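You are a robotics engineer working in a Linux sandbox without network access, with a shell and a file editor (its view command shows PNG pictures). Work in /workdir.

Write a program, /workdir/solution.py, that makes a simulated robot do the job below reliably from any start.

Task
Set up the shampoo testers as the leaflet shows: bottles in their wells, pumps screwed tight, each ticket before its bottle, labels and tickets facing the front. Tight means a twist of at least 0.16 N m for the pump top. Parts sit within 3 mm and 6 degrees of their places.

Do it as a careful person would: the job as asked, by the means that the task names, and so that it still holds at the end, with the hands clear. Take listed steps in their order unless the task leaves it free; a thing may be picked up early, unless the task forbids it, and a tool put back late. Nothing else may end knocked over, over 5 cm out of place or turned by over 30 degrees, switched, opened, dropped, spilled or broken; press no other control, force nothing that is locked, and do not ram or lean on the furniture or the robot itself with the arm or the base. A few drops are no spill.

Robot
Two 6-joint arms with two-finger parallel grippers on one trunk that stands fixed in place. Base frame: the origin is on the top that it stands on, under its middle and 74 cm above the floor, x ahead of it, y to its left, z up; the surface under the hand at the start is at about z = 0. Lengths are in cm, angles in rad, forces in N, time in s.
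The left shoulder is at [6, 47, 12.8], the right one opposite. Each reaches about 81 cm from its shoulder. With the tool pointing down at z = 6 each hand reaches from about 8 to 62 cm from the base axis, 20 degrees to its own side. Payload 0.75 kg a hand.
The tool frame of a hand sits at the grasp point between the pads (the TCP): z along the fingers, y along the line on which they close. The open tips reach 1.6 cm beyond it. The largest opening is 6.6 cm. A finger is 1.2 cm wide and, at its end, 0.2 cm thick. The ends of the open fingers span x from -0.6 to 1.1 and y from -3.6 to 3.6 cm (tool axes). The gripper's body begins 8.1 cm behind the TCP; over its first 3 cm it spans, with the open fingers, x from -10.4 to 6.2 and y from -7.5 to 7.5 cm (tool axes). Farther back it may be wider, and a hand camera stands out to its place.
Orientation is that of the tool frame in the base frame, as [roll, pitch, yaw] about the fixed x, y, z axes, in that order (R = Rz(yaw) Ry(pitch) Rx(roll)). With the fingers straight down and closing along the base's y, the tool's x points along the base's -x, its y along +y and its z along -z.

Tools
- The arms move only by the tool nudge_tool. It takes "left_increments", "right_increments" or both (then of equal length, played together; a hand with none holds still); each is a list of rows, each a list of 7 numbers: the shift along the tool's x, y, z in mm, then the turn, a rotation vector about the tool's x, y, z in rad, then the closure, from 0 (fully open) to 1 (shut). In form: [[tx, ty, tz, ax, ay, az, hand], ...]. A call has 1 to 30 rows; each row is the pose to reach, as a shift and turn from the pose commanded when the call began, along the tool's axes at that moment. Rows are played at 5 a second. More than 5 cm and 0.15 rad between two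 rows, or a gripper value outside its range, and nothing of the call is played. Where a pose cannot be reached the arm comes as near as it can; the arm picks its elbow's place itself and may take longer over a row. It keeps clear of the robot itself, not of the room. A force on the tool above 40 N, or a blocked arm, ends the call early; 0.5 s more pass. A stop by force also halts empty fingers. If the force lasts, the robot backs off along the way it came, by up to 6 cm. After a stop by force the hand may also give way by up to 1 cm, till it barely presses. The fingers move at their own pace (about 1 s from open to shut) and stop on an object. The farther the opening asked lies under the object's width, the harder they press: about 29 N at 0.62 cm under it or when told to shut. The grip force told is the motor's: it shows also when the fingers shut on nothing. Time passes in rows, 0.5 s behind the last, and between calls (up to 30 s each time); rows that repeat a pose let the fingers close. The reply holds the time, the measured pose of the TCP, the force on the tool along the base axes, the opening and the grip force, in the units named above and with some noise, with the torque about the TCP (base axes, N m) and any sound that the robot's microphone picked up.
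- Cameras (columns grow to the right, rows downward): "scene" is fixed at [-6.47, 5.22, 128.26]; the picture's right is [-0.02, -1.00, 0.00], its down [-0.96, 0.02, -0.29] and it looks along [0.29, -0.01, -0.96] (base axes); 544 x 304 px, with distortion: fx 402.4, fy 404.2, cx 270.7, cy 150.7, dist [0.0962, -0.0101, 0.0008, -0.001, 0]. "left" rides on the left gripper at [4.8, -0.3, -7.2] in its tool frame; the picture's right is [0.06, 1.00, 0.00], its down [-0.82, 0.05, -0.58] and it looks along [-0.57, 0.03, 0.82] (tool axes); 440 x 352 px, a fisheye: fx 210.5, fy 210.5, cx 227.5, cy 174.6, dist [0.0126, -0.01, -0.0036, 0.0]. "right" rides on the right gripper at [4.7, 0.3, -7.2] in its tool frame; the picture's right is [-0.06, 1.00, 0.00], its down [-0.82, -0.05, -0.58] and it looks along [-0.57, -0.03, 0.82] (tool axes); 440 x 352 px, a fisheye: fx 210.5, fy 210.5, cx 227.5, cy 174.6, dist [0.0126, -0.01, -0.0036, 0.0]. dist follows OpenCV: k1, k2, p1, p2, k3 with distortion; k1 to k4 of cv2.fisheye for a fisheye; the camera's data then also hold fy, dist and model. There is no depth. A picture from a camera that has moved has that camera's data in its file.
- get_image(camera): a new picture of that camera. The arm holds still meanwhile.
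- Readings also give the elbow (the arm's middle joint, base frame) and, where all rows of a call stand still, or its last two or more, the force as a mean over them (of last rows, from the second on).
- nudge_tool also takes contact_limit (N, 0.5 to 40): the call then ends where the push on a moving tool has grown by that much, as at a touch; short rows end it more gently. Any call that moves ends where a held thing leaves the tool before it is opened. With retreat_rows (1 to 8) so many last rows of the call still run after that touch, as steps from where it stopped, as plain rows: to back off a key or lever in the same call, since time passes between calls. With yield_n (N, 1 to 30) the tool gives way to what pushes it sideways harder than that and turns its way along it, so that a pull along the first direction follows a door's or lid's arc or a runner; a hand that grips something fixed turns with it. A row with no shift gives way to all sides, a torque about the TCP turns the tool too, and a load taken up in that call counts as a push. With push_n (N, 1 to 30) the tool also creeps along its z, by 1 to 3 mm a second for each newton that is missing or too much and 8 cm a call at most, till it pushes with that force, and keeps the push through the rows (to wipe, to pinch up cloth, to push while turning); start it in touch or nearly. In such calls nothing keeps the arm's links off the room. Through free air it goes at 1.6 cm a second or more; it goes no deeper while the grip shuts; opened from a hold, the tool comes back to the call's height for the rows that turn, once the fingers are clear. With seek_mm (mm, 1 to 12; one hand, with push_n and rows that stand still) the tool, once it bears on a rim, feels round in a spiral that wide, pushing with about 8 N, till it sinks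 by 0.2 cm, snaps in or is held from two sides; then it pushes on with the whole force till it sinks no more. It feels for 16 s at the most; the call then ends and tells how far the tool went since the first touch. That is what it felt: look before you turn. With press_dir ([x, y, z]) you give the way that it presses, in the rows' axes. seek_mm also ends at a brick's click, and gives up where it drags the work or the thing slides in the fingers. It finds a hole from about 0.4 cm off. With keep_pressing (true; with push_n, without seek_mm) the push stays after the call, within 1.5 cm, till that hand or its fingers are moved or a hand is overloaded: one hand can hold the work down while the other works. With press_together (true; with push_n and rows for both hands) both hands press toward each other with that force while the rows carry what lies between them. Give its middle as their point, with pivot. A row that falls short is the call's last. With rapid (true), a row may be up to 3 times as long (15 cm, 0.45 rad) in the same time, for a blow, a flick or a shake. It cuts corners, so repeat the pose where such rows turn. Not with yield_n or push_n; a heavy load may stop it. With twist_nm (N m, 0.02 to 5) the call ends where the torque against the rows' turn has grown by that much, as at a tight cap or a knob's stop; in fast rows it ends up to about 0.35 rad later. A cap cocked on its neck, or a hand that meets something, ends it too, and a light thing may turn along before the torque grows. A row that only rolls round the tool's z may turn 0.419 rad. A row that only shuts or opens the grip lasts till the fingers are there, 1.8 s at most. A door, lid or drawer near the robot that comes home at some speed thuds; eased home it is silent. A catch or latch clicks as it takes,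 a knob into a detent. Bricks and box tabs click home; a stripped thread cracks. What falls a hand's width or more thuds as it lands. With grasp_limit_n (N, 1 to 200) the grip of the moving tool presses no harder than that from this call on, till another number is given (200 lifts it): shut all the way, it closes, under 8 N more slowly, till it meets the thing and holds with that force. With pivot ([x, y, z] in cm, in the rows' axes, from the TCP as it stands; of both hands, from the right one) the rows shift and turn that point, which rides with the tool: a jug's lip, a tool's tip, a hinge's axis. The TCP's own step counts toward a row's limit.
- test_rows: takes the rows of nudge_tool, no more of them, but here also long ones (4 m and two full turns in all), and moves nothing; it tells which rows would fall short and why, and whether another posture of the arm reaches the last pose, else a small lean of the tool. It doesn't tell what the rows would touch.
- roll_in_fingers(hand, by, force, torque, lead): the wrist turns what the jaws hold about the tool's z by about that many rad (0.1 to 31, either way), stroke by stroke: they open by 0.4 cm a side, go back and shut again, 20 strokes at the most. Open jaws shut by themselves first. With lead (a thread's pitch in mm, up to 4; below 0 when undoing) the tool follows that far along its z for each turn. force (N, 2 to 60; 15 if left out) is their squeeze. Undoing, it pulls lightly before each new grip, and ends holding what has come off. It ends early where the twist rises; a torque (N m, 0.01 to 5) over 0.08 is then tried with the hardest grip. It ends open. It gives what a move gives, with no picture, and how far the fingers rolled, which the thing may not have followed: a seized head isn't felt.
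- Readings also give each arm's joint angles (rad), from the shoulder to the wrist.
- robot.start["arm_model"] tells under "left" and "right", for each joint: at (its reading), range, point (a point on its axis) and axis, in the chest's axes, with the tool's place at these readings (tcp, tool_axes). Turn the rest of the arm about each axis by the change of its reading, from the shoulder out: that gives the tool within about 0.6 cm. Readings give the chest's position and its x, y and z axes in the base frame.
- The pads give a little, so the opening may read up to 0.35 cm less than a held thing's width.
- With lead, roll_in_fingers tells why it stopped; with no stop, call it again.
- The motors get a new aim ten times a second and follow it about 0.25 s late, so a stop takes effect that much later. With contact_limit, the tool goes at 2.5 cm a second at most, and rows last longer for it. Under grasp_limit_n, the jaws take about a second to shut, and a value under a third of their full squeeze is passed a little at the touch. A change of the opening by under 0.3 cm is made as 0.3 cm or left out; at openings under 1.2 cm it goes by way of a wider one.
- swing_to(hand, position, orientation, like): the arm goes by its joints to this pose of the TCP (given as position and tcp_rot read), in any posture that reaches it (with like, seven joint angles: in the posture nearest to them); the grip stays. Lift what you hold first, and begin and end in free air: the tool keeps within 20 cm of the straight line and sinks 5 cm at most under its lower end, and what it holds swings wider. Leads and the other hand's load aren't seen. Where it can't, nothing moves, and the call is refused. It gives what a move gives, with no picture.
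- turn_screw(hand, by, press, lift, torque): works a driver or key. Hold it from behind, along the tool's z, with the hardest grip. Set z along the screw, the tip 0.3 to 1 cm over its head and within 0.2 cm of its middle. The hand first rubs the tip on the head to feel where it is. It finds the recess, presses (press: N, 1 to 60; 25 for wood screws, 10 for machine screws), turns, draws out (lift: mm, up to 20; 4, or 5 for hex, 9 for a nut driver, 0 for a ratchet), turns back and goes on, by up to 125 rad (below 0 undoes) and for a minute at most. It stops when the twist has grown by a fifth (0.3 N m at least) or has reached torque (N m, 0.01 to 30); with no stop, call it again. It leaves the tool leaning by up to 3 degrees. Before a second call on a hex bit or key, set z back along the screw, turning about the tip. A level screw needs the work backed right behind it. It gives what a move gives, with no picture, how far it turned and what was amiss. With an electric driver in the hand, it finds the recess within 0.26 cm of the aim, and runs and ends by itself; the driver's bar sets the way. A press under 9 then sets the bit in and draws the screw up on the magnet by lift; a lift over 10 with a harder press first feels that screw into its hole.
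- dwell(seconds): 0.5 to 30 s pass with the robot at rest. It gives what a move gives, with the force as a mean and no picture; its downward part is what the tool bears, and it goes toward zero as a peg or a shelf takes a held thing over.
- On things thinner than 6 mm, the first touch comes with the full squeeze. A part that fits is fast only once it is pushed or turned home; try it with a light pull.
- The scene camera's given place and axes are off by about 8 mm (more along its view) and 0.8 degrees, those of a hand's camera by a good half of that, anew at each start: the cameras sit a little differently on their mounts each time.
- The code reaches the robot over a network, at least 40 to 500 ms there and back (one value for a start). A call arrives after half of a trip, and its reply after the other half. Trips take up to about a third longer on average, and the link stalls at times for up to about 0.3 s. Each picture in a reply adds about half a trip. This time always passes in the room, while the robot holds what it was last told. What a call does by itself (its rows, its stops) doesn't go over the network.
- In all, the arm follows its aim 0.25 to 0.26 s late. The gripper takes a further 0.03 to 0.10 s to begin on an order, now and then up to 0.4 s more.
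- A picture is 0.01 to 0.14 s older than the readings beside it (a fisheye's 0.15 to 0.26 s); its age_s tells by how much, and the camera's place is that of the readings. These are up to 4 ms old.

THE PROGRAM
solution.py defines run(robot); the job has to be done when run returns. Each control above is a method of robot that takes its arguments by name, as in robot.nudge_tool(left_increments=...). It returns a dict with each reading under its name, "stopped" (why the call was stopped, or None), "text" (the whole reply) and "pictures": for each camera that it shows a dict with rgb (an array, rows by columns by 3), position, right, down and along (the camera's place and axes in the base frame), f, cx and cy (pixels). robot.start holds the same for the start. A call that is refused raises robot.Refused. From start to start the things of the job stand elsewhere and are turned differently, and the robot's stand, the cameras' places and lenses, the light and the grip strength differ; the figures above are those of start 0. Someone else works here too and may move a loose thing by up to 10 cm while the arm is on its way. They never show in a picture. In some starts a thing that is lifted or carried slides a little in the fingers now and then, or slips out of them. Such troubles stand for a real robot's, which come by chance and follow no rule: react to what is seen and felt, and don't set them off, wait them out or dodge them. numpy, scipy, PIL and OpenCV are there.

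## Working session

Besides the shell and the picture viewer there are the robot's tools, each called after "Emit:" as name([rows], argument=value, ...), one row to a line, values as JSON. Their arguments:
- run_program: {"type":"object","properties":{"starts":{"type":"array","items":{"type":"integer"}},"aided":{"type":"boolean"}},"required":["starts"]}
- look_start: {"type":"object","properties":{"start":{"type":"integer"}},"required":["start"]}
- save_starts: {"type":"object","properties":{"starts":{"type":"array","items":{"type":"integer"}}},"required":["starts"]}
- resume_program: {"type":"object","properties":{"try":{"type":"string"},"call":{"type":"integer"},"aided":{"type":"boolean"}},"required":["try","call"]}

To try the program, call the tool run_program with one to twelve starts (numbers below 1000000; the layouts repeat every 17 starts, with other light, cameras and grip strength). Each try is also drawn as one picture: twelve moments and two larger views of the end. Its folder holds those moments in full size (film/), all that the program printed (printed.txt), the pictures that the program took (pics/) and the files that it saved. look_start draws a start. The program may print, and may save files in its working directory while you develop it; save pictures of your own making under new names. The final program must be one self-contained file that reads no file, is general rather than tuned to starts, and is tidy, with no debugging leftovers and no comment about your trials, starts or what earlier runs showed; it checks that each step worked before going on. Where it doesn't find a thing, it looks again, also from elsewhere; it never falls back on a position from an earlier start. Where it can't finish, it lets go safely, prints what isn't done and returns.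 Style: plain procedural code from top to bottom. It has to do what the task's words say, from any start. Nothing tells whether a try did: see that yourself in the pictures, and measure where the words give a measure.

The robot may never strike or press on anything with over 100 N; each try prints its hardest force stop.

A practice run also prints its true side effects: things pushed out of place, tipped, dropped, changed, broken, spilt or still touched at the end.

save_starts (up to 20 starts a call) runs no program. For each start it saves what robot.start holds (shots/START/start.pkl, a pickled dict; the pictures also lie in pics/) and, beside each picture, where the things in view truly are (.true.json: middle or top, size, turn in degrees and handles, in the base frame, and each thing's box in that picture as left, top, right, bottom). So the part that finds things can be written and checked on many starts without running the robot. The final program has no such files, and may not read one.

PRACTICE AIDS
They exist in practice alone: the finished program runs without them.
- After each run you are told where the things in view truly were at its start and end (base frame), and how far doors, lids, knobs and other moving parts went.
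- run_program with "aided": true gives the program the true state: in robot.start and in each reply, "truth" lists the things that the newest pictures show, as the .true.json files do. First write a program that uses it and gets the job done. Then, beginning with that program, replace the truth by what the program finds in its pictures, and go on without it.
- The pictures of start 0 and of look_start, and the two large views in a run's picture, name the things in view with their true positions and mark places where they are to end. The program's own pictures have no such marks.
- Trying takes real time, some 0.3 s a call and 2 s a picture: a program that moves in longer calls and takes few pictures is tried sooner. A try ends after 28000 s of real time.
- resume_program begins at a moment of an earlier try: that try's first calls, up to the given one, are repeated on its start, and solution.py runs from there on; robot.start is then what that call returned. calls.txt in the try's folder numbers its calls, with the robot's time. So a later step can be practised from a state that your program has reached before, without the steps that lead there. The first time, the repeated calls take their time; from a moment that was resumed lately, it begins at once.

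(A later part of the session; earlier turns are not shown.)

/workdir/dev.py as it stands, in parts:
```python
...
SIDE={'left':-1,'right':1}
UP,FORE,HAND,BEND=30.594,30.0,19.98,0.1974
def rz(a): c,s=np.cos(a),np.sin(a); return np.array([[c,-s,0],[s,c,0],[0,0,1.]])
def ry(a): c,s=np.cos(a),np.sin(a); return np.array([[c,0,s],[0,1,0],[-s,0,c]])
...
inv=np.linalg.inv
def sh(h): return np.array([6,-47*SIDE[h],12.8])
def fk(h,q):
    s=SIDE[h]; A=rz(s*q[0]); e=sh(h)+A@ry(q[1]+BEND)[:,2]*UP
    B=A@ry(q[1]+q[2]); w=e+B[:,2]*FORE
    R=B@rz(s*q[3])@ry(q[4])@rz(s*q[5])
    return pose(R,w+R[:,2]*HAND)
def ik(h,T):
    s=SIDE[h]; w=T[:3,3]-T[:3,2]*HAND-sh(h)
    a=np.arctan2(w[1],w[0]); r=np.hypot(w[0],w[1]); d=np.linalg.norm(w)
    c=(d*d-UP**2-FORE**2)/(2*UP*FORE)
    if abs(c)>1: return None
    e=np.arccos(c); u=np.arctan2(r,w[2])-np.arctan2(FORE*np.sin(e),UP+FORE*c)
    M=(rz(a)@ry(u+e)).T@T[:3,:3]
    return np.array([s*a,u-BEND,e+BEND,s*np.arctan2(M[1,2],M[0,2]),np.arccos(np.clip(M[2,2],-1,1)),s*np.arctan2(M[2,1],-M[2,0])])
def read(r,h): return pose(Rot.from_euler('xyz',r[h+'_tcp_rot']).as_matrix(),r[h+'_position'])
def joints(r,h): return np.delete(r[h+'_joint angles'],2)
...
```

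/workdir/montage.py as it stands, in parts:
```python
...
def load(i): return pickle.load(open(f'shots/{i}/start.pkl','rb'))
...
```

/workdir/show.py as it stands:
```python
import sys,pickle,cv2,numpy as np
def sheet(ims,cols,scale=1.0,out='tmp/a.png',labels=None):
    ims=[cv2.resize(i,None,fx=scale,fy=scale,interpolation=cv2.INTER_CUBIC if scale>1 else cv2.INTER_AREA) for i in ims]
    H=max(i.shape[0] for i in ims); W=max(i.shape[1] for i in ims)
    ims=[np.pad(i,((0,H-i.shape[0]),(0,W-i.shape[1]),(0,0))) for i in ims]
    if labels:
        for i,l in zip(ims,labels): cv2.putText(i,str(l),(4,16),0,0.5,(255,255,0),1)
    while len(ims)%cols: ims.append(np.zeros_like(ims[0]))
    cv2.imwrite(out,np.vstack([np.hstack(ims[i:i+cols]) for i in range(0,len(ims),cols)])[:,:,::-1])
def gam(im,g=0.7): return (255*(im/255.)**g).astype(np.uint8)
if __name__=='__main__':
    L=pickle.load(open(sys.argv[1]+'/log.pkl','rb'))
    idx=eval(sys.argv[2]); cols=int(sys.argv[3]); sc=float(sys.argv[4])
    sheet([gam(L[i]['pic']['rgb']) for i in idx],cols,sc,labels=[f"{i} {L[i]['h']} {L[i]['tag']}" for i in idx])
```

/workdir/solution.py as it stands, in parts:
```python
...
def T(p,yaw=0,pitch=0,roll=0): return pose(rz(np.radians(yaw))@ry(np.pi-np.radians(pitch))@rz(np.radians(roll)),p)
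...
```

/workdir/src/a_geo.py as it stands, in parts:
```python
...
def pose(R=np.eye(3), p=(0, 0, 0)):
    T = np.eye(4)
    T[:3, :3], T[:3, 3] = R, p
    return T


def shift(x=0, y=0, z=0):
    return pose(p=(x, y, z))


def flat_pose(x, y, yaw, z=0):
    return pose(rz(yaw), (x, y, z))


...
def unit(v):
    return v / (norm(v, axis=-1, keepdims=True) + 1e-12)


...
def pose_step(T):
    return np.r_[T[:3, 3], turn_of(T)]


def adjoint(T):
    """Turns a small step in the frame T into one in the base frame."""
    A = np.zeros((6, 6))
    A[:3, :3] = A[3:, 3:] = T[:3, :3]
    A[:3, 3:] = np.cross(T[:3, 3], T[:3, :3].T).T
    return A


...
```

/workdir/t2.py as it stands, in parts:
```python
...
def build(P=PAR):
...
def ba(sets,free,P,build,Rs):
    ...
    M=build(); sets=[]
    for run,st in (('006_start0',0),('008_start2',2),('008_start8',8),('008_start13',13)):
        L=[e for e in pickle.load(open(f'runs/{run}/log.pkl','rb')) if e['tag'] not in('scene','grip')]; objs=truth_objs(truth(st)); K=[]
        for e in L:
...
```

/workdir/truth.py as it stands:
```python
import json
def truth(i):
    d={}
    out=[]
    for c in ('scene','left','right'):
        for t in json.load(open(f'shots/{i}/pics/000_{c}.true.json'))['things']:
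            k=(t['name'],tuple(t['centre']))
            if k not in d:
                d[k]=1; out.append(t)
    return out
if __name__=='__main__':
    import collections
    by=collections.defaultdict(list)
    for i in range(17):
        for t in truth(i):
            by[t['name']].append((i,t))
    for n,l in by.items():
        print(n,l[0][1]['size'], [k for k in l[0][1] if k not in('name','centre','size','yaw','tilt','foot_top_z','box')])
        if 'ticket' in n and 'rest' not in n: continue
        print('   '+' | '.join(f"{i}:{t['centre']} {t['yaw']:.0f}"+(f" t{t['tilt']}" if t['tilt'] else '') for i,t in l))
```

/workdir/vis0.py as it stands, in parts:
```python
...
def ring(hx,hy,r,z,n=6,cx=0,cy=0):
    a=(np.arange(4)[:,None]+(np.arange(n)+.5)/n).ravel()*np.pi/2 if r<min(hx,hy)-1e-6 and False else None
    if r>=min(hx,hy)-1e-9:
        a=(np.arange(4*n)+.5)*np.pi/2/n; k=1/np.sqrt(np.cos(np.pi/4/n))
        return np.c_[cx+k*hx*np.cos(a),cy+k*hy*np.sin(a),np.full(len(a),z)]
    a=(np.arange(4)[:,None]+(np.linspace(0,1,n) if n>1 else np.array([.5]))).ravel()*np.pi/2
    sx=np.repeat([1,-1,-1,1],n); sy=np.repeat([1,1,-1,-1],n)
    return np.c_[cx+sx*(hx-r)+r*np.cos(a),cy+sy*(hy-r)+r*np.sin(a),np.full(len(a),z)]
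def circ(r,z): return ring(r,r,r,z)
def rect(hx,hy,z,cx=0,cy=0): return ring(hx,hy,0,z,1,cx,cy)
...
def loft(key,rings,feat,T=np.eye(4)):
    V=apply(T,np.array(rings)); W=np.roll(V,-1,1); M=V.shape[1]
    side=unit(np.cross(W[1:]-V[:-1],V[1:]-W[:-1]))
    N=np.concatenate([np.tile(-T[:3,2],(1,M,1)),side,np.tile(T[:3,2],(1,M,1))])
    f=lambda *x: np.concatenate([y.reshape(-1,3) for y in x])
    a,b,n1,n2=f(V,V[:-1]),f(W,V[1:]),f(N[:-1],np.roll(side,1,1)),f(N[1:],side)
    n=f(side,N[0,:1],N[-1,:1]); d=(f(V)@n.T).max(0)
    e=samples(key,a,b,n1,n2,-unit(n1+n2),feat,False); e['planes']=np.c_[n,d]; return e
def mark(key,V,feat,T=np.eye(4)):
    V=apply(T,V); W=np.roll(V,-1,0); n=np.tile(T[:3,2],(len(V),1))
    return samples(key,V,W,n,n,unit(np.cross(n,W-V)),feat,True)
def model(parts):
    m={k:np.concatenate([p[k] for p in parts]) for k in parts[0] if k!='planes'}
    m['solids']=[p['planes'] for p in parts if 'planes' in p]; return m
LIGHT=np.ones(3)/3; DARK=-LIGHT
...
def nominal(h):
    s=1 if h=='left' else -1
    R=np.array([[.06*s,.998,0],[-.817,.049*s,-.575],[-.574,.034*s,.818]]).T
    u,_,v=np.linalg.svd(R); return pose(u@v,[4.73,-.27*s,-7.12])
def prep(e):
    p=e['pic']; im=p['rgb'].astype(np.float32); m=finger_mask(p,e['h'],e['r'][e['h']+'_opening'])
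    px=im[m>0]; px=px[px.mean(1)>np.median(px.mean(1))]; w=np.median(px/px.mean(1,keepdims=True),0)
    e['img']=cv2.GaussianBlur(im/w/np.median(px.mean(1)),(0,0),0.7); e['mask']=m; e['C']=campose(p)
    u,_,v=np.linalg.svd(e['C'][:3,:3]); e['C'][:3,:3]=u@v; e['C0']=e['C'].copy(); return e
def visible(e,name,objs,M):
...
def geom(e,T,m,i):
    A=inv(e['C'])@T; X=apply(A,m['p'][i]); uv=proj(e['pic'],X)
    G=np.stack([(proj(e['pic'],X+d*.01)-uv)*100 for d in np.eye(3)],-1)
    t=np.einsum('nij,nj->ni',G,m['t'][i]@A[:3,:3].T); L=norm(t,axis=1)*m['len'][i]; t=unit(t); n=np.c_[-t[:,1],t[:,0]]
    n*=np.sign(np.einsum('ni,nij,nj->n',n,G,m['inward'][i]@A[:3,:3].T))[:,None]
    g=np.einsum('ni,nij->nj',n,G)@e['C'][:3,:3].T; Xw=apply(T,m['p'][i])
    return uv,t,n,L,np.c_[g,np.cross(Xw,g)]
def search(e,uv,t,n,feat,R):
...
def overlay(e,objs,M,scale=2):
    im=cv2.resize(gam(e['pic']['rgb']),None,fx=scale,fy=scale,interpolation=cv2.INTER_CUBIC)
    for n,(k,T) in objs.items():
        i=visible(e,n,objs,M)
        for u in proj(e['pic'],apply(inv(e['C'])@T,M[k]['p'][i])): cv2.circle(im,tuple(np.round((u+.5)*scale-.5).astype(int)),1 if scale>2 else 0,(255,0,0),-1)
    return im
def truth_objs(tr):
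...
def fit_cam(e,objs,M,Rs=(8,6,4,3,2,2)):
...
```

View /workdir/tmp/a.png

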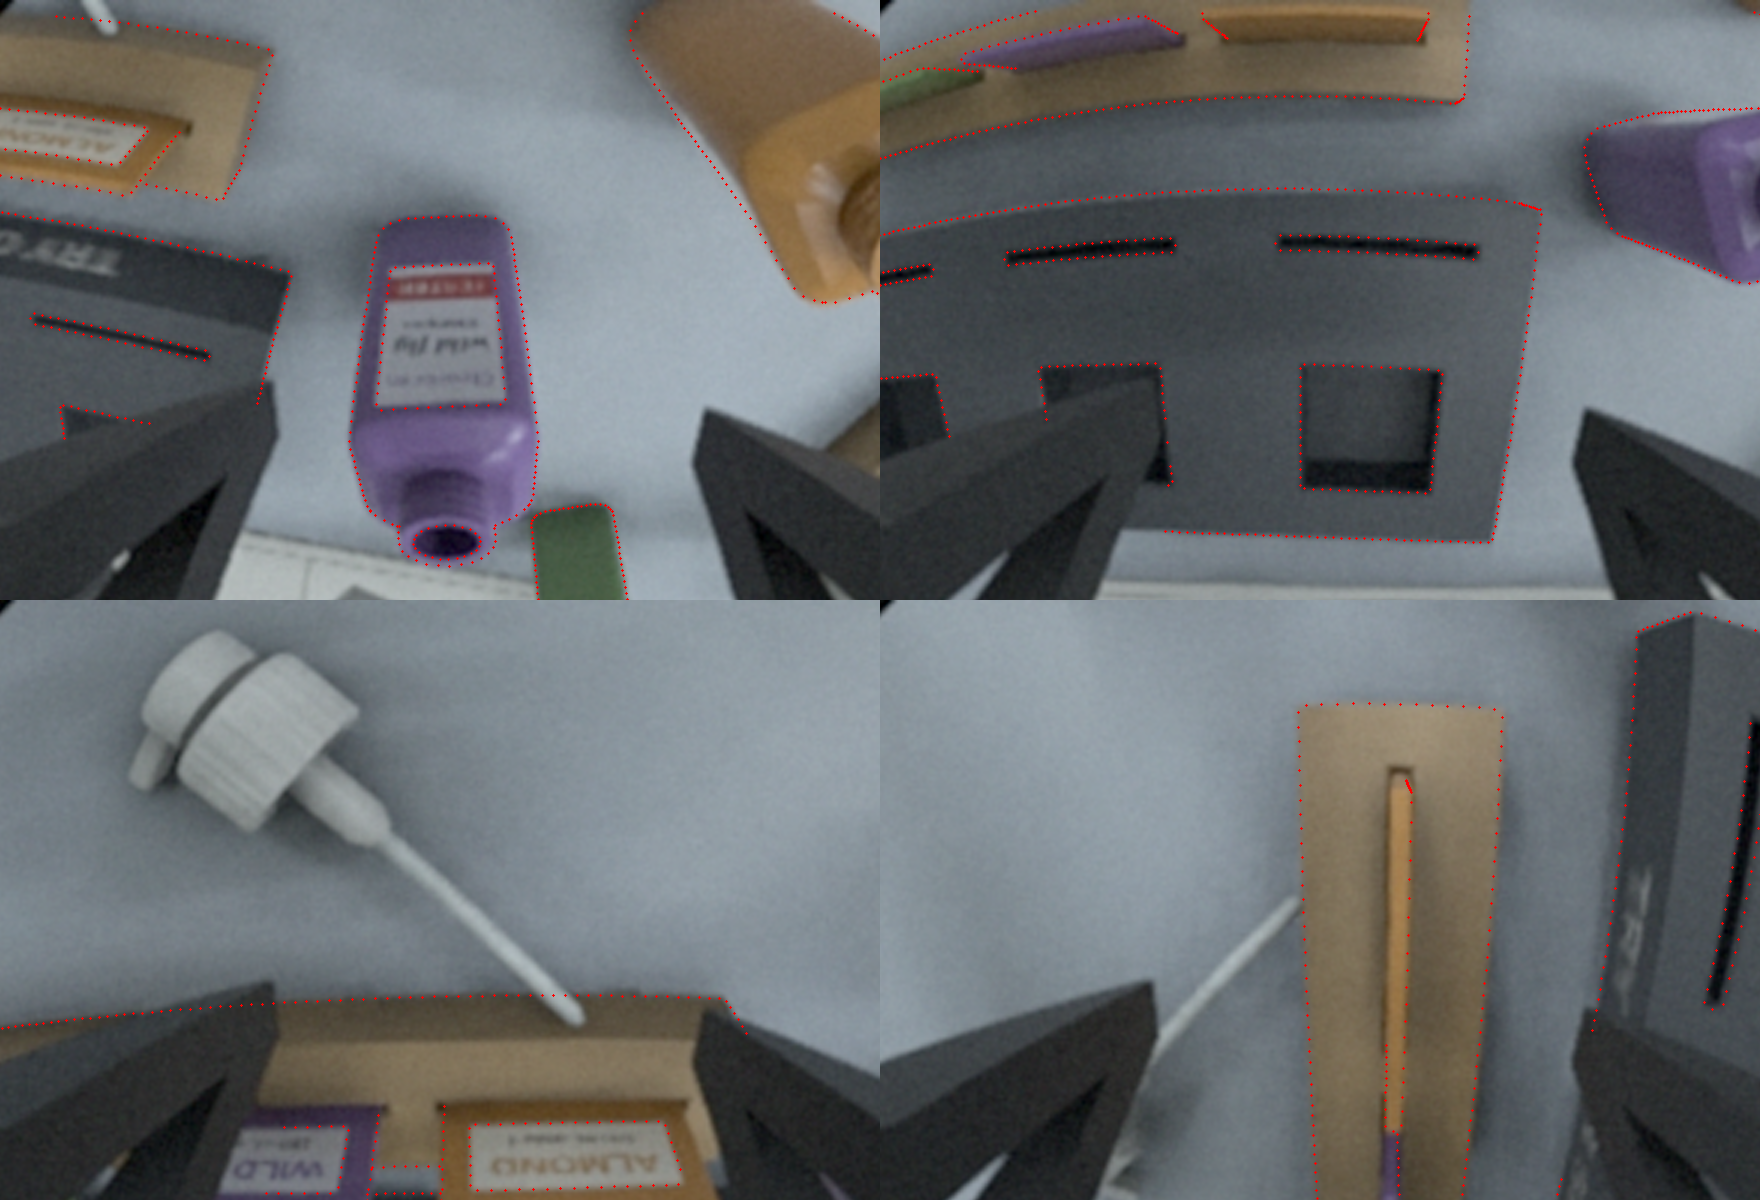

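```bash
cd /workdir && cat > t3.py <<'EOF'
from t2 import *
sets,P=pickle.load(open('tmp/ba.pkl','rb'))
for k in P: 
    if k in 'wx wy ww sy sl sw br bz bz2 bh2 sz nr bore lw l0 l1'.split(): P[k]*=14.5/14.87
P.update(shx=14.5,shy=6.2,rhl=12,nt=10.5,sh=3.4,rh=2.2,rhw=2.0)
M=build(P)
for s,st in enumerate((0,2,8,13)):
    objs=truth_objs(truth(st)); sets[s]=(sets[s][0],objs)
    for e in sets[s][0]: fit_cam(e,objs,M)
free='wx wy ww sy sl sw br bz bz2 bh2 sz nr bore lw l0 l1 tw t0 t1 rhw bh shy'.split()
ba(sets,free,P,build,[3,3,2,2,2,2,2])
for s,st in enumerate((0,2,8,13)):
    o0=truth_objs(truth(st)); print(st,{k:np.round(pose_step(inv(o0[k][1])@T)[[0,1,5]]*[1,1,57],1).tolist() for k,(_,T) in sets[s][1].items()})
for L,o in sets:
    for e in L: e.pop('img'); e.pop('mask')
pickle.dump((sets,P),open('tmp/ba2.pkl','wb'))
EOF
python3 t3.py
cat > t4.py <<'EOF'
from vis0 import *
from dev import SIDE,sh,UP,FORE,HAND,BEND
np.set_printoptions(linewidth=200,suppress=True,precision=2)
sets,P=pickle.load(open('tmp/ba2.pkl','rb'))
def axes(h,q):
    s=SIDE[h]; A=rz(s*q[0]); e=sh(h)+A@ry(q[1]+BEND)[:,2]*UP; B=A@ry(q[1]+q[2]); w=e+B[:,2]*FORE
    C=B@rz(s*q[3]); R=C@ry(q[4])
    ax=np.array([[0,0,s],A[:,1],A[:,1],s*B[:,2],C[:,1],s*R[:,2]]); pt=np.array([sh(h),sh(h),e,w,w,w])
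    masses=[((sh(h)+e)/2,.8,2),(e+(w-e)*.45,.75,4),(w+R[:,2]*7,.75,6)]
    tq=np.array([sum(m*9.8*np.cross(c-pt[j],[0,0,-1])@ax[j]/100 for c,m,n in masses if j<n) for j in range(6)])
    return np.c_[np.cross(pt,ax),ax].T,tq
for (L,objs),st in zip(sets,(0,2,8,13)):
  for h in SIDE:
    E=[e for e in L if e['h']==h]
    if len(E)<10: continue
    for mode in ('off','off+sag','off+sag+lash'):
        A=[];y=[];W=[]
        for e in E:
            q=joints(e['r'],h); J,tq=axes(h,q); Ad=inv(adjoint(e['C0'])); Jc=Ad@J
            d=np.sign(ik(h,e['cmd'][h])-q-np.array([0,-.015,.009,0,0,0]))
            cols=[np.eye(6),Jc,Ad]
            if 'sag' in mode: cols.append(Jc[:,1:5]*tq[1:5])
            if 'lash' in mode: cols+= [Jc[:,1:5]*np.tanh(tq[1:5]/.1),Jc*d]
            A.append(np.hstack(cols)); y.append(pose_step(inv(e['C0'])@e['C'])); W.append(inv(inv(e['H']+1e-6*np.eye(6))*4+np.diag([.05]*3+[.002]*3)**2))
        n=A[0].shape[1]; pr=np.r_[[.4]*3,[.01]*3,[.04]*6,[.1,.1,.1,.001,.001,.003],[.02]*(n-18)]
        x=np.linalg.solve(sum(a.T@w@a for a,w in zip(A,W))+np.diag(1/pr**2),sum(a.T@w@b for a,w,b in zip(A,W,y)))
        Tn=adjoint(nominal(h)); res=np.array([Tn@(b-a@x) for a,b in zip(A,y)]); raw=np.array([Tn@b for b in y])
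        if mode=='off': print(st,h,'raw',np.sqrt((raw**2).mean(0))*[1,1,1,57,57,57])
        print('   ',mode.ljust(13),np.sqrt((res**2).mean(0))*[1,1,1,57,57,57],'cam',x[:3],x[3:6]*57,'j',(x[6:12]*57).round(1),(x[18:]*57).round(1))
EOF
python3 t4.py
```

```text
3 0.703
3 0.768
2 0.769
2 0.769
2 0.769
2 0.77
2 0.769
{'wx': 9.51, 'wy': 1.74, 'ww': 2.36, 'sy': -4.65, 'sl': 3.16, 'sw': 0.24, 'br': 0.97, 'bz': 8.56, 'bz2': 8.71, 'bh2': 2.08, 'sz': 9.7, 'nr': 1.09, 'bore': 0.75, 'lw': 1.41, 'l0': 2.9, 'l1': 8.39, 'tw': 2.35, 't0': 2.45, 't1': 4.51, 'rhw': 1.95, 'bh': 2.15, 'shy': 6.2}
0 {'stand': [0.0, 0.0, -0.0], 'fig': [-0.1, -0.2, 0.5], 'fig_t': [0.1, -0.1, -0.0], 'olive': [-0.0, -0.3, -0.1], 'olive_t': [0.0, -0.1, -0.1], 'almond': [-0.1, 0.3, -0.2], 'almond_t': [-0.0, -0.2, 0.1], 'rest': [0.1, -0.0, 0.0]}
2 {'stand': [0.0, 0.0, -0.0], 'fig': [-0.1, -0.1, -0.5], 'fig_t': [0.0, -0.1, 0.1], 'olive': [-0.1, 0.1, 0.8], 'olive_t': [-0.0, -0.1, -0.1], 'almond': [-0.0, 0.2, -0.5], 'almond_t': [-0.2, -0.1, 0.2], 'rest': [0.0, -0.1, 0.1]}
8 {'stand': [0.0, 0.0, -0.0], 'fig': [-0.1, -0.1, 0.1], 'fig_t': [0.0, -0.1, 0.3], 'olive': [-0.1, -0.2, 0.5], 'olive_t': [0.1, -0.1, 0.2], 'almond': [0.2, 0.1, -0.7], 'almond_t': [0.0, -0.2, 0.2], 'rest': [0.1, -0.1, 0.2]}
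13 {'stand': [0.0, 0.0, -0.0], 'fig': [-0.1, -0.0, 0.4], 'fig_t': [0.1, -0.1, -0.1], 'olive': [-0.1, 0.2, 1.0], 'olive_t': [0.1, -0.1, -0.2], 'almond': [0.1, 0.2, 1.1], 'almond_t': [0.0, -0.3, -0.1], 'rest': [0.1, -0.1, -0.2]}
0 left raw [0.24 0.26 0.15 1.3  1.65 3.58]
    off           [0.05 0.08 0.07 0.15 0.21 0.05] cam [0.   0.24 0.21] [ 0.05 -0.38  0.12] j [-1.1 -0.1  0.2  2.   0.5 -4.7] []
    off+sag       [0.05 0.08 0.07 0.14 0.22 0.05] cam [-0.01  0.25  0.19] [ 0.09 -0.35  0.15] j [-1.1 -0.4  1.2  2.   0.4 -4.7] [ 0.  -0.3 -0.3  0.1]
    off+sag+lash  [0.05 0.08 0.07 0.13 0.22 0.05] cam [-0.01  0.25  0.19] [ 0.09 -0.34  0.15] j [-1.1 -0.3  1.1  2.   0.4 -4.7] [ 0.  -0.4 -0.  -0.3 -0.1  0.3 -0.1  0.1 -0.  -0.   0.  -0.   0.  -0. ]
2 left raw [0.6  0.64 0.23 2.25 2.21 2.01]
    off           [0.05 0.07 0.07 0.15 0.18 0.11] cam [-0.04  0.19  0.43] [-0.45 -0.64 -0.55] j [ 0.3 -0.1  0.   1.6 -2.2  1.2] []
    off+sag       [0.05 0.07 0.07 0.15 0.18 0.11] cam [-0.03  0.22  0.39] [-0.45 -0.65 -0.56] j [ 0.3 -0.3  0.7  1.6 -2.2  1.3] [ 0.  -0.2 -0.1  0. ]
    off+sag+lash  [0.05 0.07 0.06 0.16 0.18 0.11] cam [-0.03  0.21  0.39] [-0.44 -0.65 -0.53] j [ 0.3 -0.7  0.4  1.6 -2.2  1. ] [ 0.  -0.1 -0.4  0.1  0.4  0.1  0.1 -0.   0.   0.  -0.1  0.   0.   0.3]
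2 right raw [0.57 0.34 0.38 1.64 1.84 1.58]
    off           [0.09 0.06 0.1  0.15 0.26 0.1 ] cam [-0.25 -0.37 -0.22] [ 0.21 -0.12  0.03] j [-0.  -0.4  0.2  1.7 -1.6  0.9] []
    off+sag       [0.09 0.06 0.1  0.17 0.26 0.1 ] cam [-0.26 -0.37 -0.23] [ 0.2  -0.12  0.03] j [-0.1 -1.   1.   1.7 -1.6  0.9] [ 0.  -0.1  0.3 -0.2]
    off+sag+lash  [0.09 0.06 0.09 0.17 0.25 0.09] cam [-0.25 -0.37 -0.22] [ 0.21 -0.12  0.03] j [-0.1 -0.8  0.5  1.7 -1.6  0.9] [ 0.  -0.  -0.1  0.  -0.2  0.1  0.1 -0.1  0.   0.  -0.1 -0.   0.   0. ]
8 left raw [0.32 0.19 0.35 1.15 1.3  1.13]
    off           [0.08 0.05 0.05 0.1  0.18 0.06] cam [0.02 0.03 0.39] [ 0.15  0.04 -0.09] j [ 0.3  0.1 -0.2 -1.6  0.7  1.4] []
    off+sag       [0.08 0.05 0.05 0.1  0.18 0.07] cam [0.02 0.04 0.38] [ 0.16  0.04 -0.08] j [ 0.4  0.2 -1.  -1.6  0.7  1.4] [-0.   0.2 -0.4 -0.1]
    off+sag+lash  [0.08 0.05 0.04 0.11 0.18 0.07] cam [0.02 0.04 0.38] [ 0.16  0.04 -0.08] j [ 0.4  0.1 -0.8 -1.6  0.7  1.4] [-0.   0.3 -0.2  0.   0.1 -0.2 -0.  -0.  -0.  -0.   0.2 -0.  -0.   0. ]
8 right raw [0.57 0.23 1.19 1.45 1.63 1.08]
    off           [0.05 0.05 0.05 0.13 0.1  0.07] cam [-0.07  0.12 -0.88] [ 0.31 -0.09 -0.19] j [-0.9 -0.2 -0.1  2.4  0.8 -1.7] []
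    off+sag       [0.05 0.05 0.05 0.12 0.1  0.07] cam [-0.08  0.13 -0.9 ] [ 0.3  -0.08 -0.18] j [-0.9 -0.4  0.2  2.3  0.8 -1.7] [ 0.  -0.1 -0.1 -0.1]
    off+sag+lash  [0.05 0.05 0.05 0.13 0.1  0.07] cam [-0.08  0.12 -0.9 ] [ 0.3  -0.08 -0.18] j [-0.9 -0.3  0.2  2.4  0.8 -1.7] [ 0.  -0.1 -0.   0.  -0.1  0.  -0.  -0.   0.  -0.  -0.   0.   0.  -0. ]
13 left raw [0.26 0.26 0.63 1.04 1.33 0.73]
    off           [0.07 0.07 0.06 0.16 0.2  0.06] cam [ 0.15  0.19 -0.47] [ 0.53 -0.21 -0.18] j [-0.5 -0.5  0.2  1.2 -0.1 -0.1] []
    off+sag       [0.08 0.07 0.06 0.16 0.2  0.06] cam [ 0.15  0.18 -0.45] [ 0.53 -0.21 -0.18] j [-0.5 -0.4 -0.2  1.2 -0.1 -0.1] [-0.   0.1 -0.  -0. ]
    off+sag+lash  [0.08 0.07 0.06 0.16 0.2  0.06] cam [ 0.15  0.18 -0.45] [ 0.54 -0.21 -0.18] j [-0.5 -0.4 -0.2  1.2 -0.1 -0.1] [-0.   0.1  0.1 -0.1  0.  -0.  -0.   0.  -0.   0.   0.   0.  -0.  -0. ]
13 right raw [0.34 0.52 0.93 1.14 1.07 3.28]
    off           [0.05 0.07 0.05 0.19 0.12 0.12] cam [ 0.5   0.19 -0.95] [ 0.07 -0.01 -0.25] j [ 0.7  0.2 -0.5 -1.8  0.5 -1.9] []
    off+sag       [0.05 0.07 0.05 0.19 0.12 0.12] cam [ 0.5   0.18 -0.94] [ 0.06 -0.01 -0.25] j [ 0.7  0.1  0.2 -1.7  0.5 -1.9] [ 0.  -0.2  0.2  0.1]
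    off+sag+lash  [0.05 0.07 0.05 0.19 0.12 0.12] cam [ 0.5   0.18 -0.96] [ 0.05 -0.   -0.25] j [ 0.7  0.   0.2 -1.7  0.5 -1.9] [ 0.  -0.2  0.   0.1  0.   0.   0.  -0.   0.  -0.  -0.  -0.  -0.   0. ]
```

```bash
cd /workdir; for s in 2 8 13; do stat -c '%y %n' runs/008_start$s/solution.py runs/008_start$s/film.png; done
cat > t5.py <<'EOF'
from vis0 import *
from dev import SIDE,sh,UP,FORE,HAND,BEND
np.set_printoptions(linewidth=200,suppress=True,precision=2)
src=open('t4.py').read(); exec(src[src.index('def axes'):src.index('for (L,objs)')])
for run in ('006_start0','008_start2','008_start8','008_start13'):
  L=pickle.load(open(f'runs/{run}/log.pkl','rb'))
  for h in SIDE:
    E=[e for e in L if e['h']==h and e['tag']!='grip']
    Q=np.array([joints(e['r'],h) for e in E]); C=np.array([ik(h,e['cmd'][h]) for e in E]); TQ=np.array([axes(h,q)[1] for q in Q])
    d=np.sign(np.diff(C,axis=0)); big=abs(np.diff(C,axis=0))>.04; err=(Q-C)[1:]*1000; TQ=TQ[1:]; out=''
    for j in range(6):
        k=big[:,j]; A=np.c_[TQ[k,j],-d[k,j]] if 0<j<5 else -d[k,j][:,None]
        x=np.linalg.lstsq(A,err[k,j],rcond=None)[0]; out+=f' | {x.round(1)} {np.std(err[k,j]-A@x):.1f}'
    print(run,h[0],out)
print(TQ.mean(0))
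EOF
python3 t5.py
```

```text
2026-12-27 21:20:12.155545519 +0000 runs/008_start2/solution.py
1970-01-01 00:00:00.000000000 +0000 runs/008_start2/film.png
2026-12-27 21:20:10.969568341 +0000 runs/008_start8/solution.py
1970-01-01 00:00:00.000000000 +0000 runs/008_start8/film.png
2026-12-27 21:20:11.423313156 +0000 runs/008_start13/solution.py
1970-01-01 00:00:00.000000000 +0000 runs/008_start13/film.png
006_start0 l  | [3.7] 2.1 | [ 3.1 11.9] 6.9 | [ 3.4 12.5] 9.2 | [54.  2.] 3.7 | [54.9  1.5] 5.5 | [7.7] 3.8
006_start0 r  | [4.4] 2.1 | [2.8 8.3] 0.7 | [3.8 8.6] 3.2 | [20.3  2. ] 0.0 | [-14.7   2.1] 3.6 | [6.2] 2.8
008_start2 l  | [2.8] 1.8 | [ 3.3 10. ] 1.9 | [2.4 7.8] 2.2 | [29.9  0.8] 2.0 | [15.4  1. ] 2.6 | [6.4] 1.4
008_start2 r  | [3.] 2.2 | [ 3.  12.7] 3.3 | [2.8 8.3] 4.2 | [21.5  1.2] 1.8 | [16.2  3.4] 3.8 | [6.4] 2.6
008_start8 l  | [4.1] 1.4 | [ 3.2 10.5] 2.7 | [2.4 6.8] 3.7 | [17.2  2.4] 1.8 | [13.   2.7] 2.1 | [5.4] 2.8
008_start8 r  | [2.9] 2.6 | [ 3.2 12.9] 2.4 | [2.8 8.3] 3.5 | [16.4  2.1] 2.5 | [13.5  2.7] 3.8 | [4.3] 2.7
008_start13 l  | [4.6] 1.6 | [3.2 9.9] 2.6 | [2.4 7.5] 3.6 | [17.2  2. ] 1.9 | [12.4  2.2] 3.9 | [5.4] 2.6
008_start13 r  | [3.2] 2.3 | [ 3.3 13. ] 2.3 | [2.4 8.4] 2.2 | [22.6  2.6] 3.1 | [15.3  1.7] 2.8 | [6.9] 3.7
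[ 0.    6.51  3.26 -0.09  0.1  -0.  ]
```

```bash
cd /workdir && cat > t6.py <<'EOF'
from t2 import *
import t2
sets,P=pickle.load(open('tmp/ba2.pkl','rb'))
P.update(hb=.4,hw=2.0,ht=.4,he=.4,hl=11.4,hl2=11.4,hy=7.5,hh=.65,hbw=4.0,hz=9.8,nl=3.05,cr2=.48)
def build2(P):
    M=build(P); g=type('o',(),P); W=LIGHT+np.array([1,0,-1.])
    M['pump']=model([loft('p1',[circ(g.tube*.6,g.tip),circ(g.tube,g.tip+.15),circ(g.tube,g.cz0+1.1)],W),loft('p2',[circ(g.tube,g.cz0+1),circ(g.cr,g.cz1+1),circ(g.cr,0.05)],W),
        loft('p3',[circ(g.colr,0),circ(g.colr,g.col-.12),circ(g.colr-.12,g.col)],W),loft('p4',[circ(g.hr,g.h0),circ(g.hr,g.h1-.2),circ(g.hr-.2,g.h1)],W),
        loft('p5',[ring(g.nw,g.nh,.2,1,3),ring(g.nw,g.nh,.2,g.nl,3)],W,pose(rx(np.pi/2),(0,0,g.nz)))])
    M['holder']=model([loft('h1',[rect(g.hbw,g.hl,0),rect(g.hbw,g.hl,g.hb)],W),loft('h2',[rect(g.hw,g.hl2,g.hz-g.ht),rect(g.hw,g.hl2,g.hz)],W)]+
        [loft('h3',[rect(g.hw,g.he/2,g.hb,0,s*(g.hl2-g.he/2)),rect(g.hw,g.he/2,g.hz-g.ht,0,s*(g.hl2-g.he/2))],W) for s in(-1,1)]+[mark('h4',ring(g.hh,g.hh,g.hh,g.hz,3,0,k*g.hy),DARK) for k in(-1,0,1)])
    return M
def pump_pose(t,flip,roll):
    a=rad(t['yaw'])+flip*np.pi/2; z=np.array([np.cos(a),np.sin(a),0]); z=z*np.sin(rad(t['tilt']))+np.array([0,0,np.cos(rad(t['tilt']))])
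    x=unit(np.cross([0,0,1],z)); R=np.c_[x,np.cross(z,x),z]@rz(roll)
    return pose(R,np.array(t['centre'])-R@[0,-.75,-2.37])
def score(L,objs,M,o):
    g=t=0
    for e in L:
        i=visible(e,o,objs,M)
        if len(i):
            m=M[objs[o][0]]; uv,tt,nn,l,J=geom(e,objs[o][1],m,i); r,c=search(e,uv,tt,nn,m['feat'][i],3); g+=(c*l*(abs(r)<1.5)).sum(); t+=l.sum()
    return g/(t+1)
if __name__=='__main__':
  M=build2(P)
  for (L,objs),st in zip(sets,(0,2,8,13)):
    for e in L: C=e['C']; prep(e); e['C']=C
    k=0
    for t in truth(st):
        if t['name']=='pump holder': objs['holder']=('holder',flat_pose(*t['centre'][:2],rad(t['yaw'])))
    for t in truth(st):
        if t['name']=='pump top':
            o=f'pump{k}'; k+=1; best=[]
            s=np.clip((t['centre'][2]-1.55)/.75,-.4,1)
            for flip in(-1,1):
                for roll in (-np.pi/2-np.arcsin(s),np.pi/2+np.arcsin(s)):
                    objs[o]=('pump',pump_pose(t,flip,roll)); best.append((score(L[::3] if st else L,objs,M,o),flip,roll))
            b=max(best); objs[o]=('pump',pump_pose(t,*b[1:])); print(st,o,np.round(b,2),np.round([x[0] for x in best],2))
  ba(sets,[ 'hb','hw','ht','he','hl2','hy','hh','tube','cz0','cz1','cr','colr','col','h0','h1','hr','nz','nw','nh','tip','nl'],P,build2,[5,4,3,3,3,2,2,2,2])
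  M=build2(P); L,objs=sets[0]
  ims=[overlay(L[i],objs,M,3) for i in (9,-5,-4,-2)]
  sheet([ims[0][:500,200:900],ims[1][:500,200:900],ims[2][:500,200:900],ims[3][:500,100:800]],2,1)
  for L,o in sets:
    print([(T[:3,3].round(2).tolist(),T[2,:3].round(2).tolist()) for k,(_,T) in o.items() if 'pump' in k])
    for e in L: e.pop('img'); e.pop('mask')
  pickle.dump((sets,P),open('tmp/ba3.pkl','wb'))
EOF
time python3 t6.py
```

```text
0 pump0 [ 0.64 -1.    1.23] [0.08 0.64 0.2  0.22]
0 pump1 [ 0.79 -1.    1.23] [0.19 0.79 0.17 0.21]
0 pump2 [ 0.25 -1.    1.16] [0.18 0.25 0.22 0.14]
2 pump0 [ 0.77 -1.   -1.23] [0.77 0.12 0.1  0.32]
2 pump1 [ 0.61 -1.    1.23] [0.16 0.61 0.28 0.21]
2 pump2 [ 0.37 -1.   -1.77] [0.37 0.26 0.15 0.19]
8 pump0 [ 0.72 -1.    1.23] [0.27 0.72 0.28 0.22]
8 pump1 [ 0.44 -1.    1.91] [0.22 0.44 0.28 0.22]
8 pump2 [ 0.36 -1.    1.23] [0.22 0.36 0.24 0.2 ]
13 pump0 [ 0.88 -1.    1.23] [0.24 0.88 0.26 0.24]
13 pump1 [ 0.3  -1.    1.16] [0.27 0.3  0.22 0.19]
13 pump2 [ 0.58 -1.    1.23] [0.16 0.58 0.2  0.19]
5 0.664
4 0.742
3 0.752
3 0.755
3 0.757
2 0.758
2 0.758
2 0.758
2 0.759
{'hb': 0.41, 'hw': 2.21, 'ht': 0.42, 'he': 0.39, 'hl2': 11.48, 'hy': 7.57, 'hh': 0.6, 'tube': 0.19, 'cz0': -3.3, 'cz1': -2.51, 'cr': 0.44, 'colr': 1.56, 'col': 1.84, 'h0': 2.28, 'h1': 3.27, 'hr': 1.13, 'nz': 2.93, 'nw': 0.14, 'nh': 0.28, 'tip': -8.16, 'nl': 2.84}
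[([20.54, 2.4, 1.62], [0.96, 0.27, -0.01]), ([23.04, -17.3, 1.6], [0.96, 0.28, -0.01]), ([30.37, -17.82, 1.91], [0.64, 0.71, 0.28])]
[([7.59, -18.14, 1.54], [-0.94, 0.33, -0.01]), ([13.37, 9.93, 1.54], [0.96, 0.27, -0.01]), ([33.34, -15.28, 1.59], [-0.85, -0.52, -0.04])]
[([26.5, -18.28, 1.56], [0.95, 0.32, -0.01]), ([35.44, -9.63, 2.09], [0.96, 0.27, -0.01]), ([45.01, -19.74, 1.6], [0.96, 0.27, -0.02])]
[([24.04, -14.38, 1.58], [0.96, 0.27, -0.01]), ([28.09, -21.5, 1.81], [0.83, 0.53, 0.18]), ([50.28, -8.58, 1.61], [0.95, 0.3, -0.01])]
real	0m56.866s
user	0m56.660s
sys	0m0.304s
```

View /workdir/tmp/a.png

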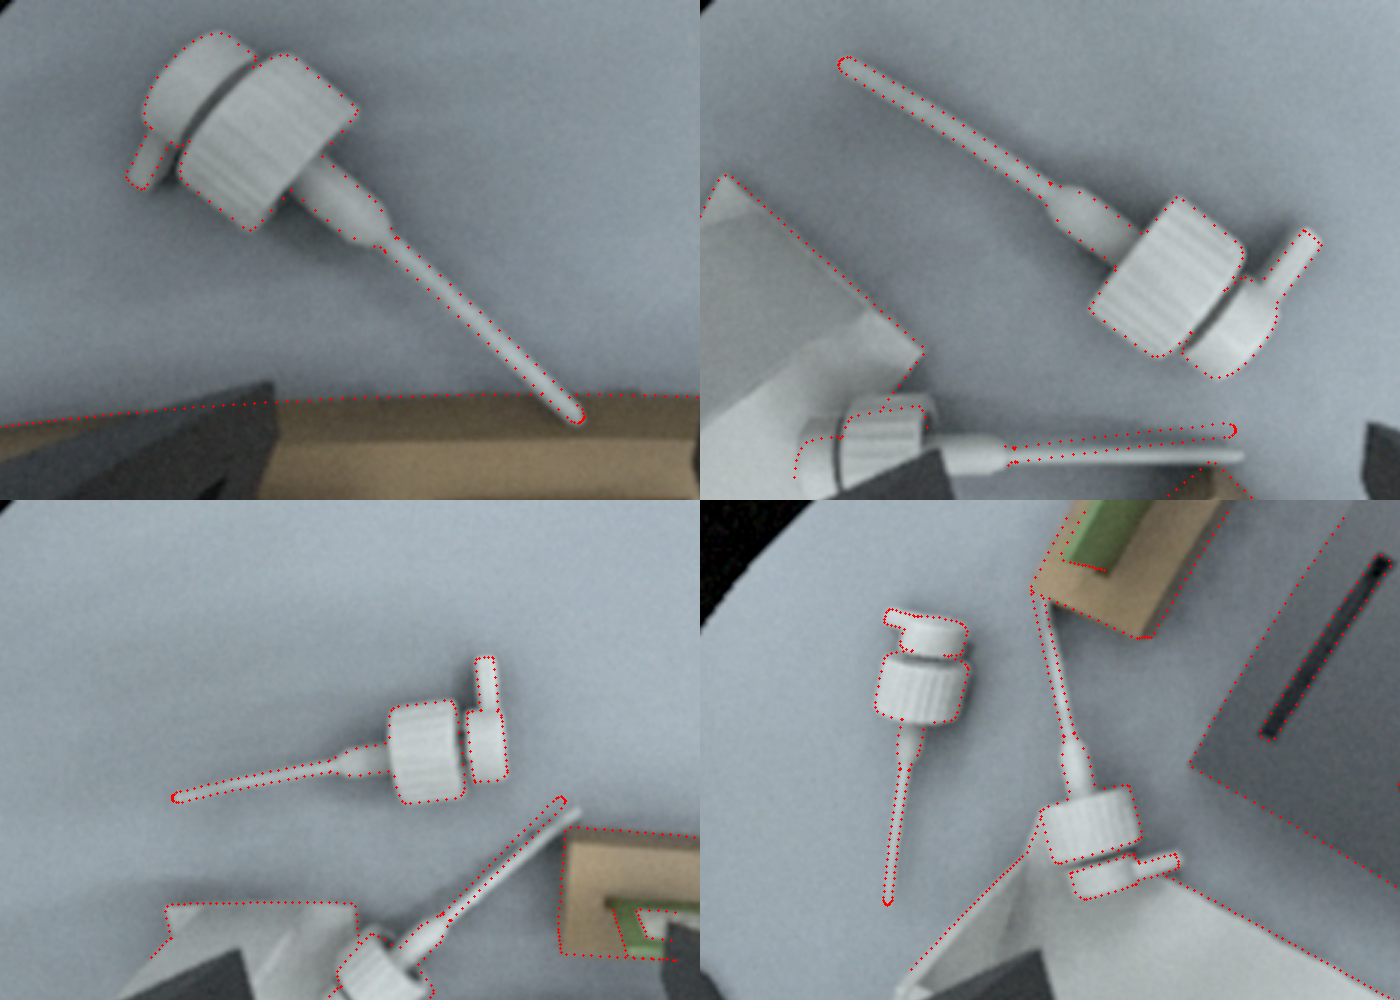

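```bash
cd /workdir
cat > t7.py <<'EOF'
from vis0 import *
from dev import SIDE,sh,UP,FORE,HAND,BEND
np.set_printoptions(linewidth=200,suppress=True,precision=3)
src=open('t4.py').read(); exec(src[src.index('def axes'):src.index('for (L,objs)')])
sets,P=pickle.load(open('tmp/ba3.pkl','rb'))
for (L,objs),st in zip(sets,(0,2,8,13)):
  for h in SIDE:
    E=[e for e in L if e['h']==h]
    if len(E)<15: continue
    N=nominal(h); k=[1,1,1,57,57,57]
    src={'cam':[e['C0']@inv(N) for e in E],'tcp':[read(e['r'],h) for e in E],'fk':[fk(h,joints(e['r'],h)) for e in E]}
    src['mix']=[pose(a[:3,:3],b[:3,3]) for a,b in zip(src['fk'],src['tcp'])]
    for n in('tcp','fk'):
        D=np.array([pose_step(inv(a)@b) for a,b in zip(src[n],src['cam'])])*k; print(st,h,n,'vs cam',D.mean(0),D.std(0))
    for n,Ts in src.items():
        A=[];y=[];W=[]
        for e,T in zip(E,Ts):
            J,tq=axes(h,joints(e['r'],h)); C0=T@N; Ad=inv(adjoint(C0))
            A.append(np.c_[np.eye(6),Ad@J,Ad]); y.append(pose_step(inv(C0)@e['C'])); W.append(inv(inv(e['H']+1e-6*np.eye(6))*4+np.diag([.05]*3+[.002]*3)**2))
        pr=np.r_[[.4]*3,[.01]*3,[.04]*6,[.1,.1,.1,.001,.001,.003]]
        x=np.linalg.solve(sum(a.T@w@a for a,w in zip(A,W))+np.diag(1/pr**2),sum(a.T@w@b for a,w,b in zip(A,W,y)))
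        # error of a point 20 cm ahead of the camera, which is what a picture pins down
        res=np.array([adjoint(shift(0,0,-20))@(b-a@x) for a,b in zip(A,y)])
        print('     ',n,np.sqrt((res**2).mean(0))*k)
EOF
python3 t7.py
```

```text
2 left tcp vs cam [-0.017 -0.02  -0.006 -0.003  0.006 -0.033] [0.066 0.097 0.033 0.044 0.036 0.034]
2 left fk vs cam [-0.015 -0.009 -0.024 -0.003 -0.035 -0.072] [0.054 0.076 0.049 0.054 0.052 0.044]
      cam [0.049 0.029 0.039 0.11  0.119 0.103]
      tcp [0.05  0.032 0.041 0.123 0.134 0.111]
      fk [0.057 0.048 0.045 0.126 0.11  0.112]
      mix [0.053 0.032 0.041 0.13  0.109 0.115]
2 right tcp vs cam [ 0.039  0.01   0.03   0.003  0.004 -0.004] [0.03  0.03  0.015 0.037 0.033 0.036]
2 right fk vs cam [ 0.044  0.012  0.004  0.003 -0.032  0.042] [0.053 0.064 0.033 0.057 0.053 0.04 ]
      cam [0.03  0.026 0.054 0.11  0.076 0.048]
      tcp [0.038 0.024 0.057 0.107 0.079 0.061]
      fk [0.043 0.04  0.057 0.11  0.086 0.074]
      mix [0.037 0.023 0.057 0.108 0.086 0.073]
8 left tcp vs cam [ 0.039  0.029 -0.04  -0.036 -0.028 -0.039] [0.082 0.06  0.033 0.046 0.056 0.034]
8 left fk vs cam [ 0.042  0.045 -0.052 -0.034 -0.055 -0.07 ] [0.108 0.08  0.047 0.065 0.063 0.051]
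      cam [0.043 0.044 0.052 0.112 0.102 0.083]
      tcp [0.044 0.04  0.055 0.121 0.102 0.079]
      fk [0.05  0.046 0.056 0.115 0.123 0.105]
      mix [0.042 0.043 0.055 0.119 0.12  0.103]
8 right tcp vs cam [ 0.021  0.02   0.024  0.015 -0.01  -0.054] [0.022 0.026 0.017 0.053 0.052 0.035]
8 right fk vs cam [ 0.019  0.018 -0.013  0.029 -0.06  -0.012] [0.039 0.036 0.031 0.071 0.051 0.049]
      cam [0.042 0.03  0.048 0.09  0.116 0.071]
      tcp [0.037 0.025 0.05  0.108 0.12  0.093]
      fk [0.045 0.048 0.052 0.098 0.118 0.096]
      mix [0.038 0.029 0.05  0.1   0.12  0.095]
13 left tcp vs cam [ 0.025 -0.041 -0.011 -0.025  0.002  0.074] [0.077 0.07  0.033 0.049 0.042 0.041]
13 left fk vs cam [ 0.018 -0.025 -0.016 -0.018 -0.046  0.012] [0.058 0.056 0.048 0.06  0.061 0.041]
      cam [0.051 0.046 0.043 0.149 0.141 0.106]
      tcp [0.047 0.047 0.044 0.15  0.146 0.119]
      fk [0.061 0.048 0.047 0.177 0.15  0.121]
      mix [0.049 0.045 0.044 0.174 0.148 0.119]
13 right tcp vs cam [0.028 0.019 0.031 0.008 0.003 0.071] [0.029 0.026 0.016 0.04  0.039 0.032]
13 right fk vs cam [ 0.031  0.013 -0.003  0.015 -0.041  0.123] [0.055 0.064 0.034 0.053 0.053 0.056]
      cam [0.046 0.026 0.037 0.117 0.159 0.067]
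      tcp [0.043 0.029 0.04  0.124 0.165 0.064]
      fk [0.06  0.046 0.039 0.113 0.161 0.07 ]
      mix [0.047 0.028 0.041 0.12  0.162 0.075]
```

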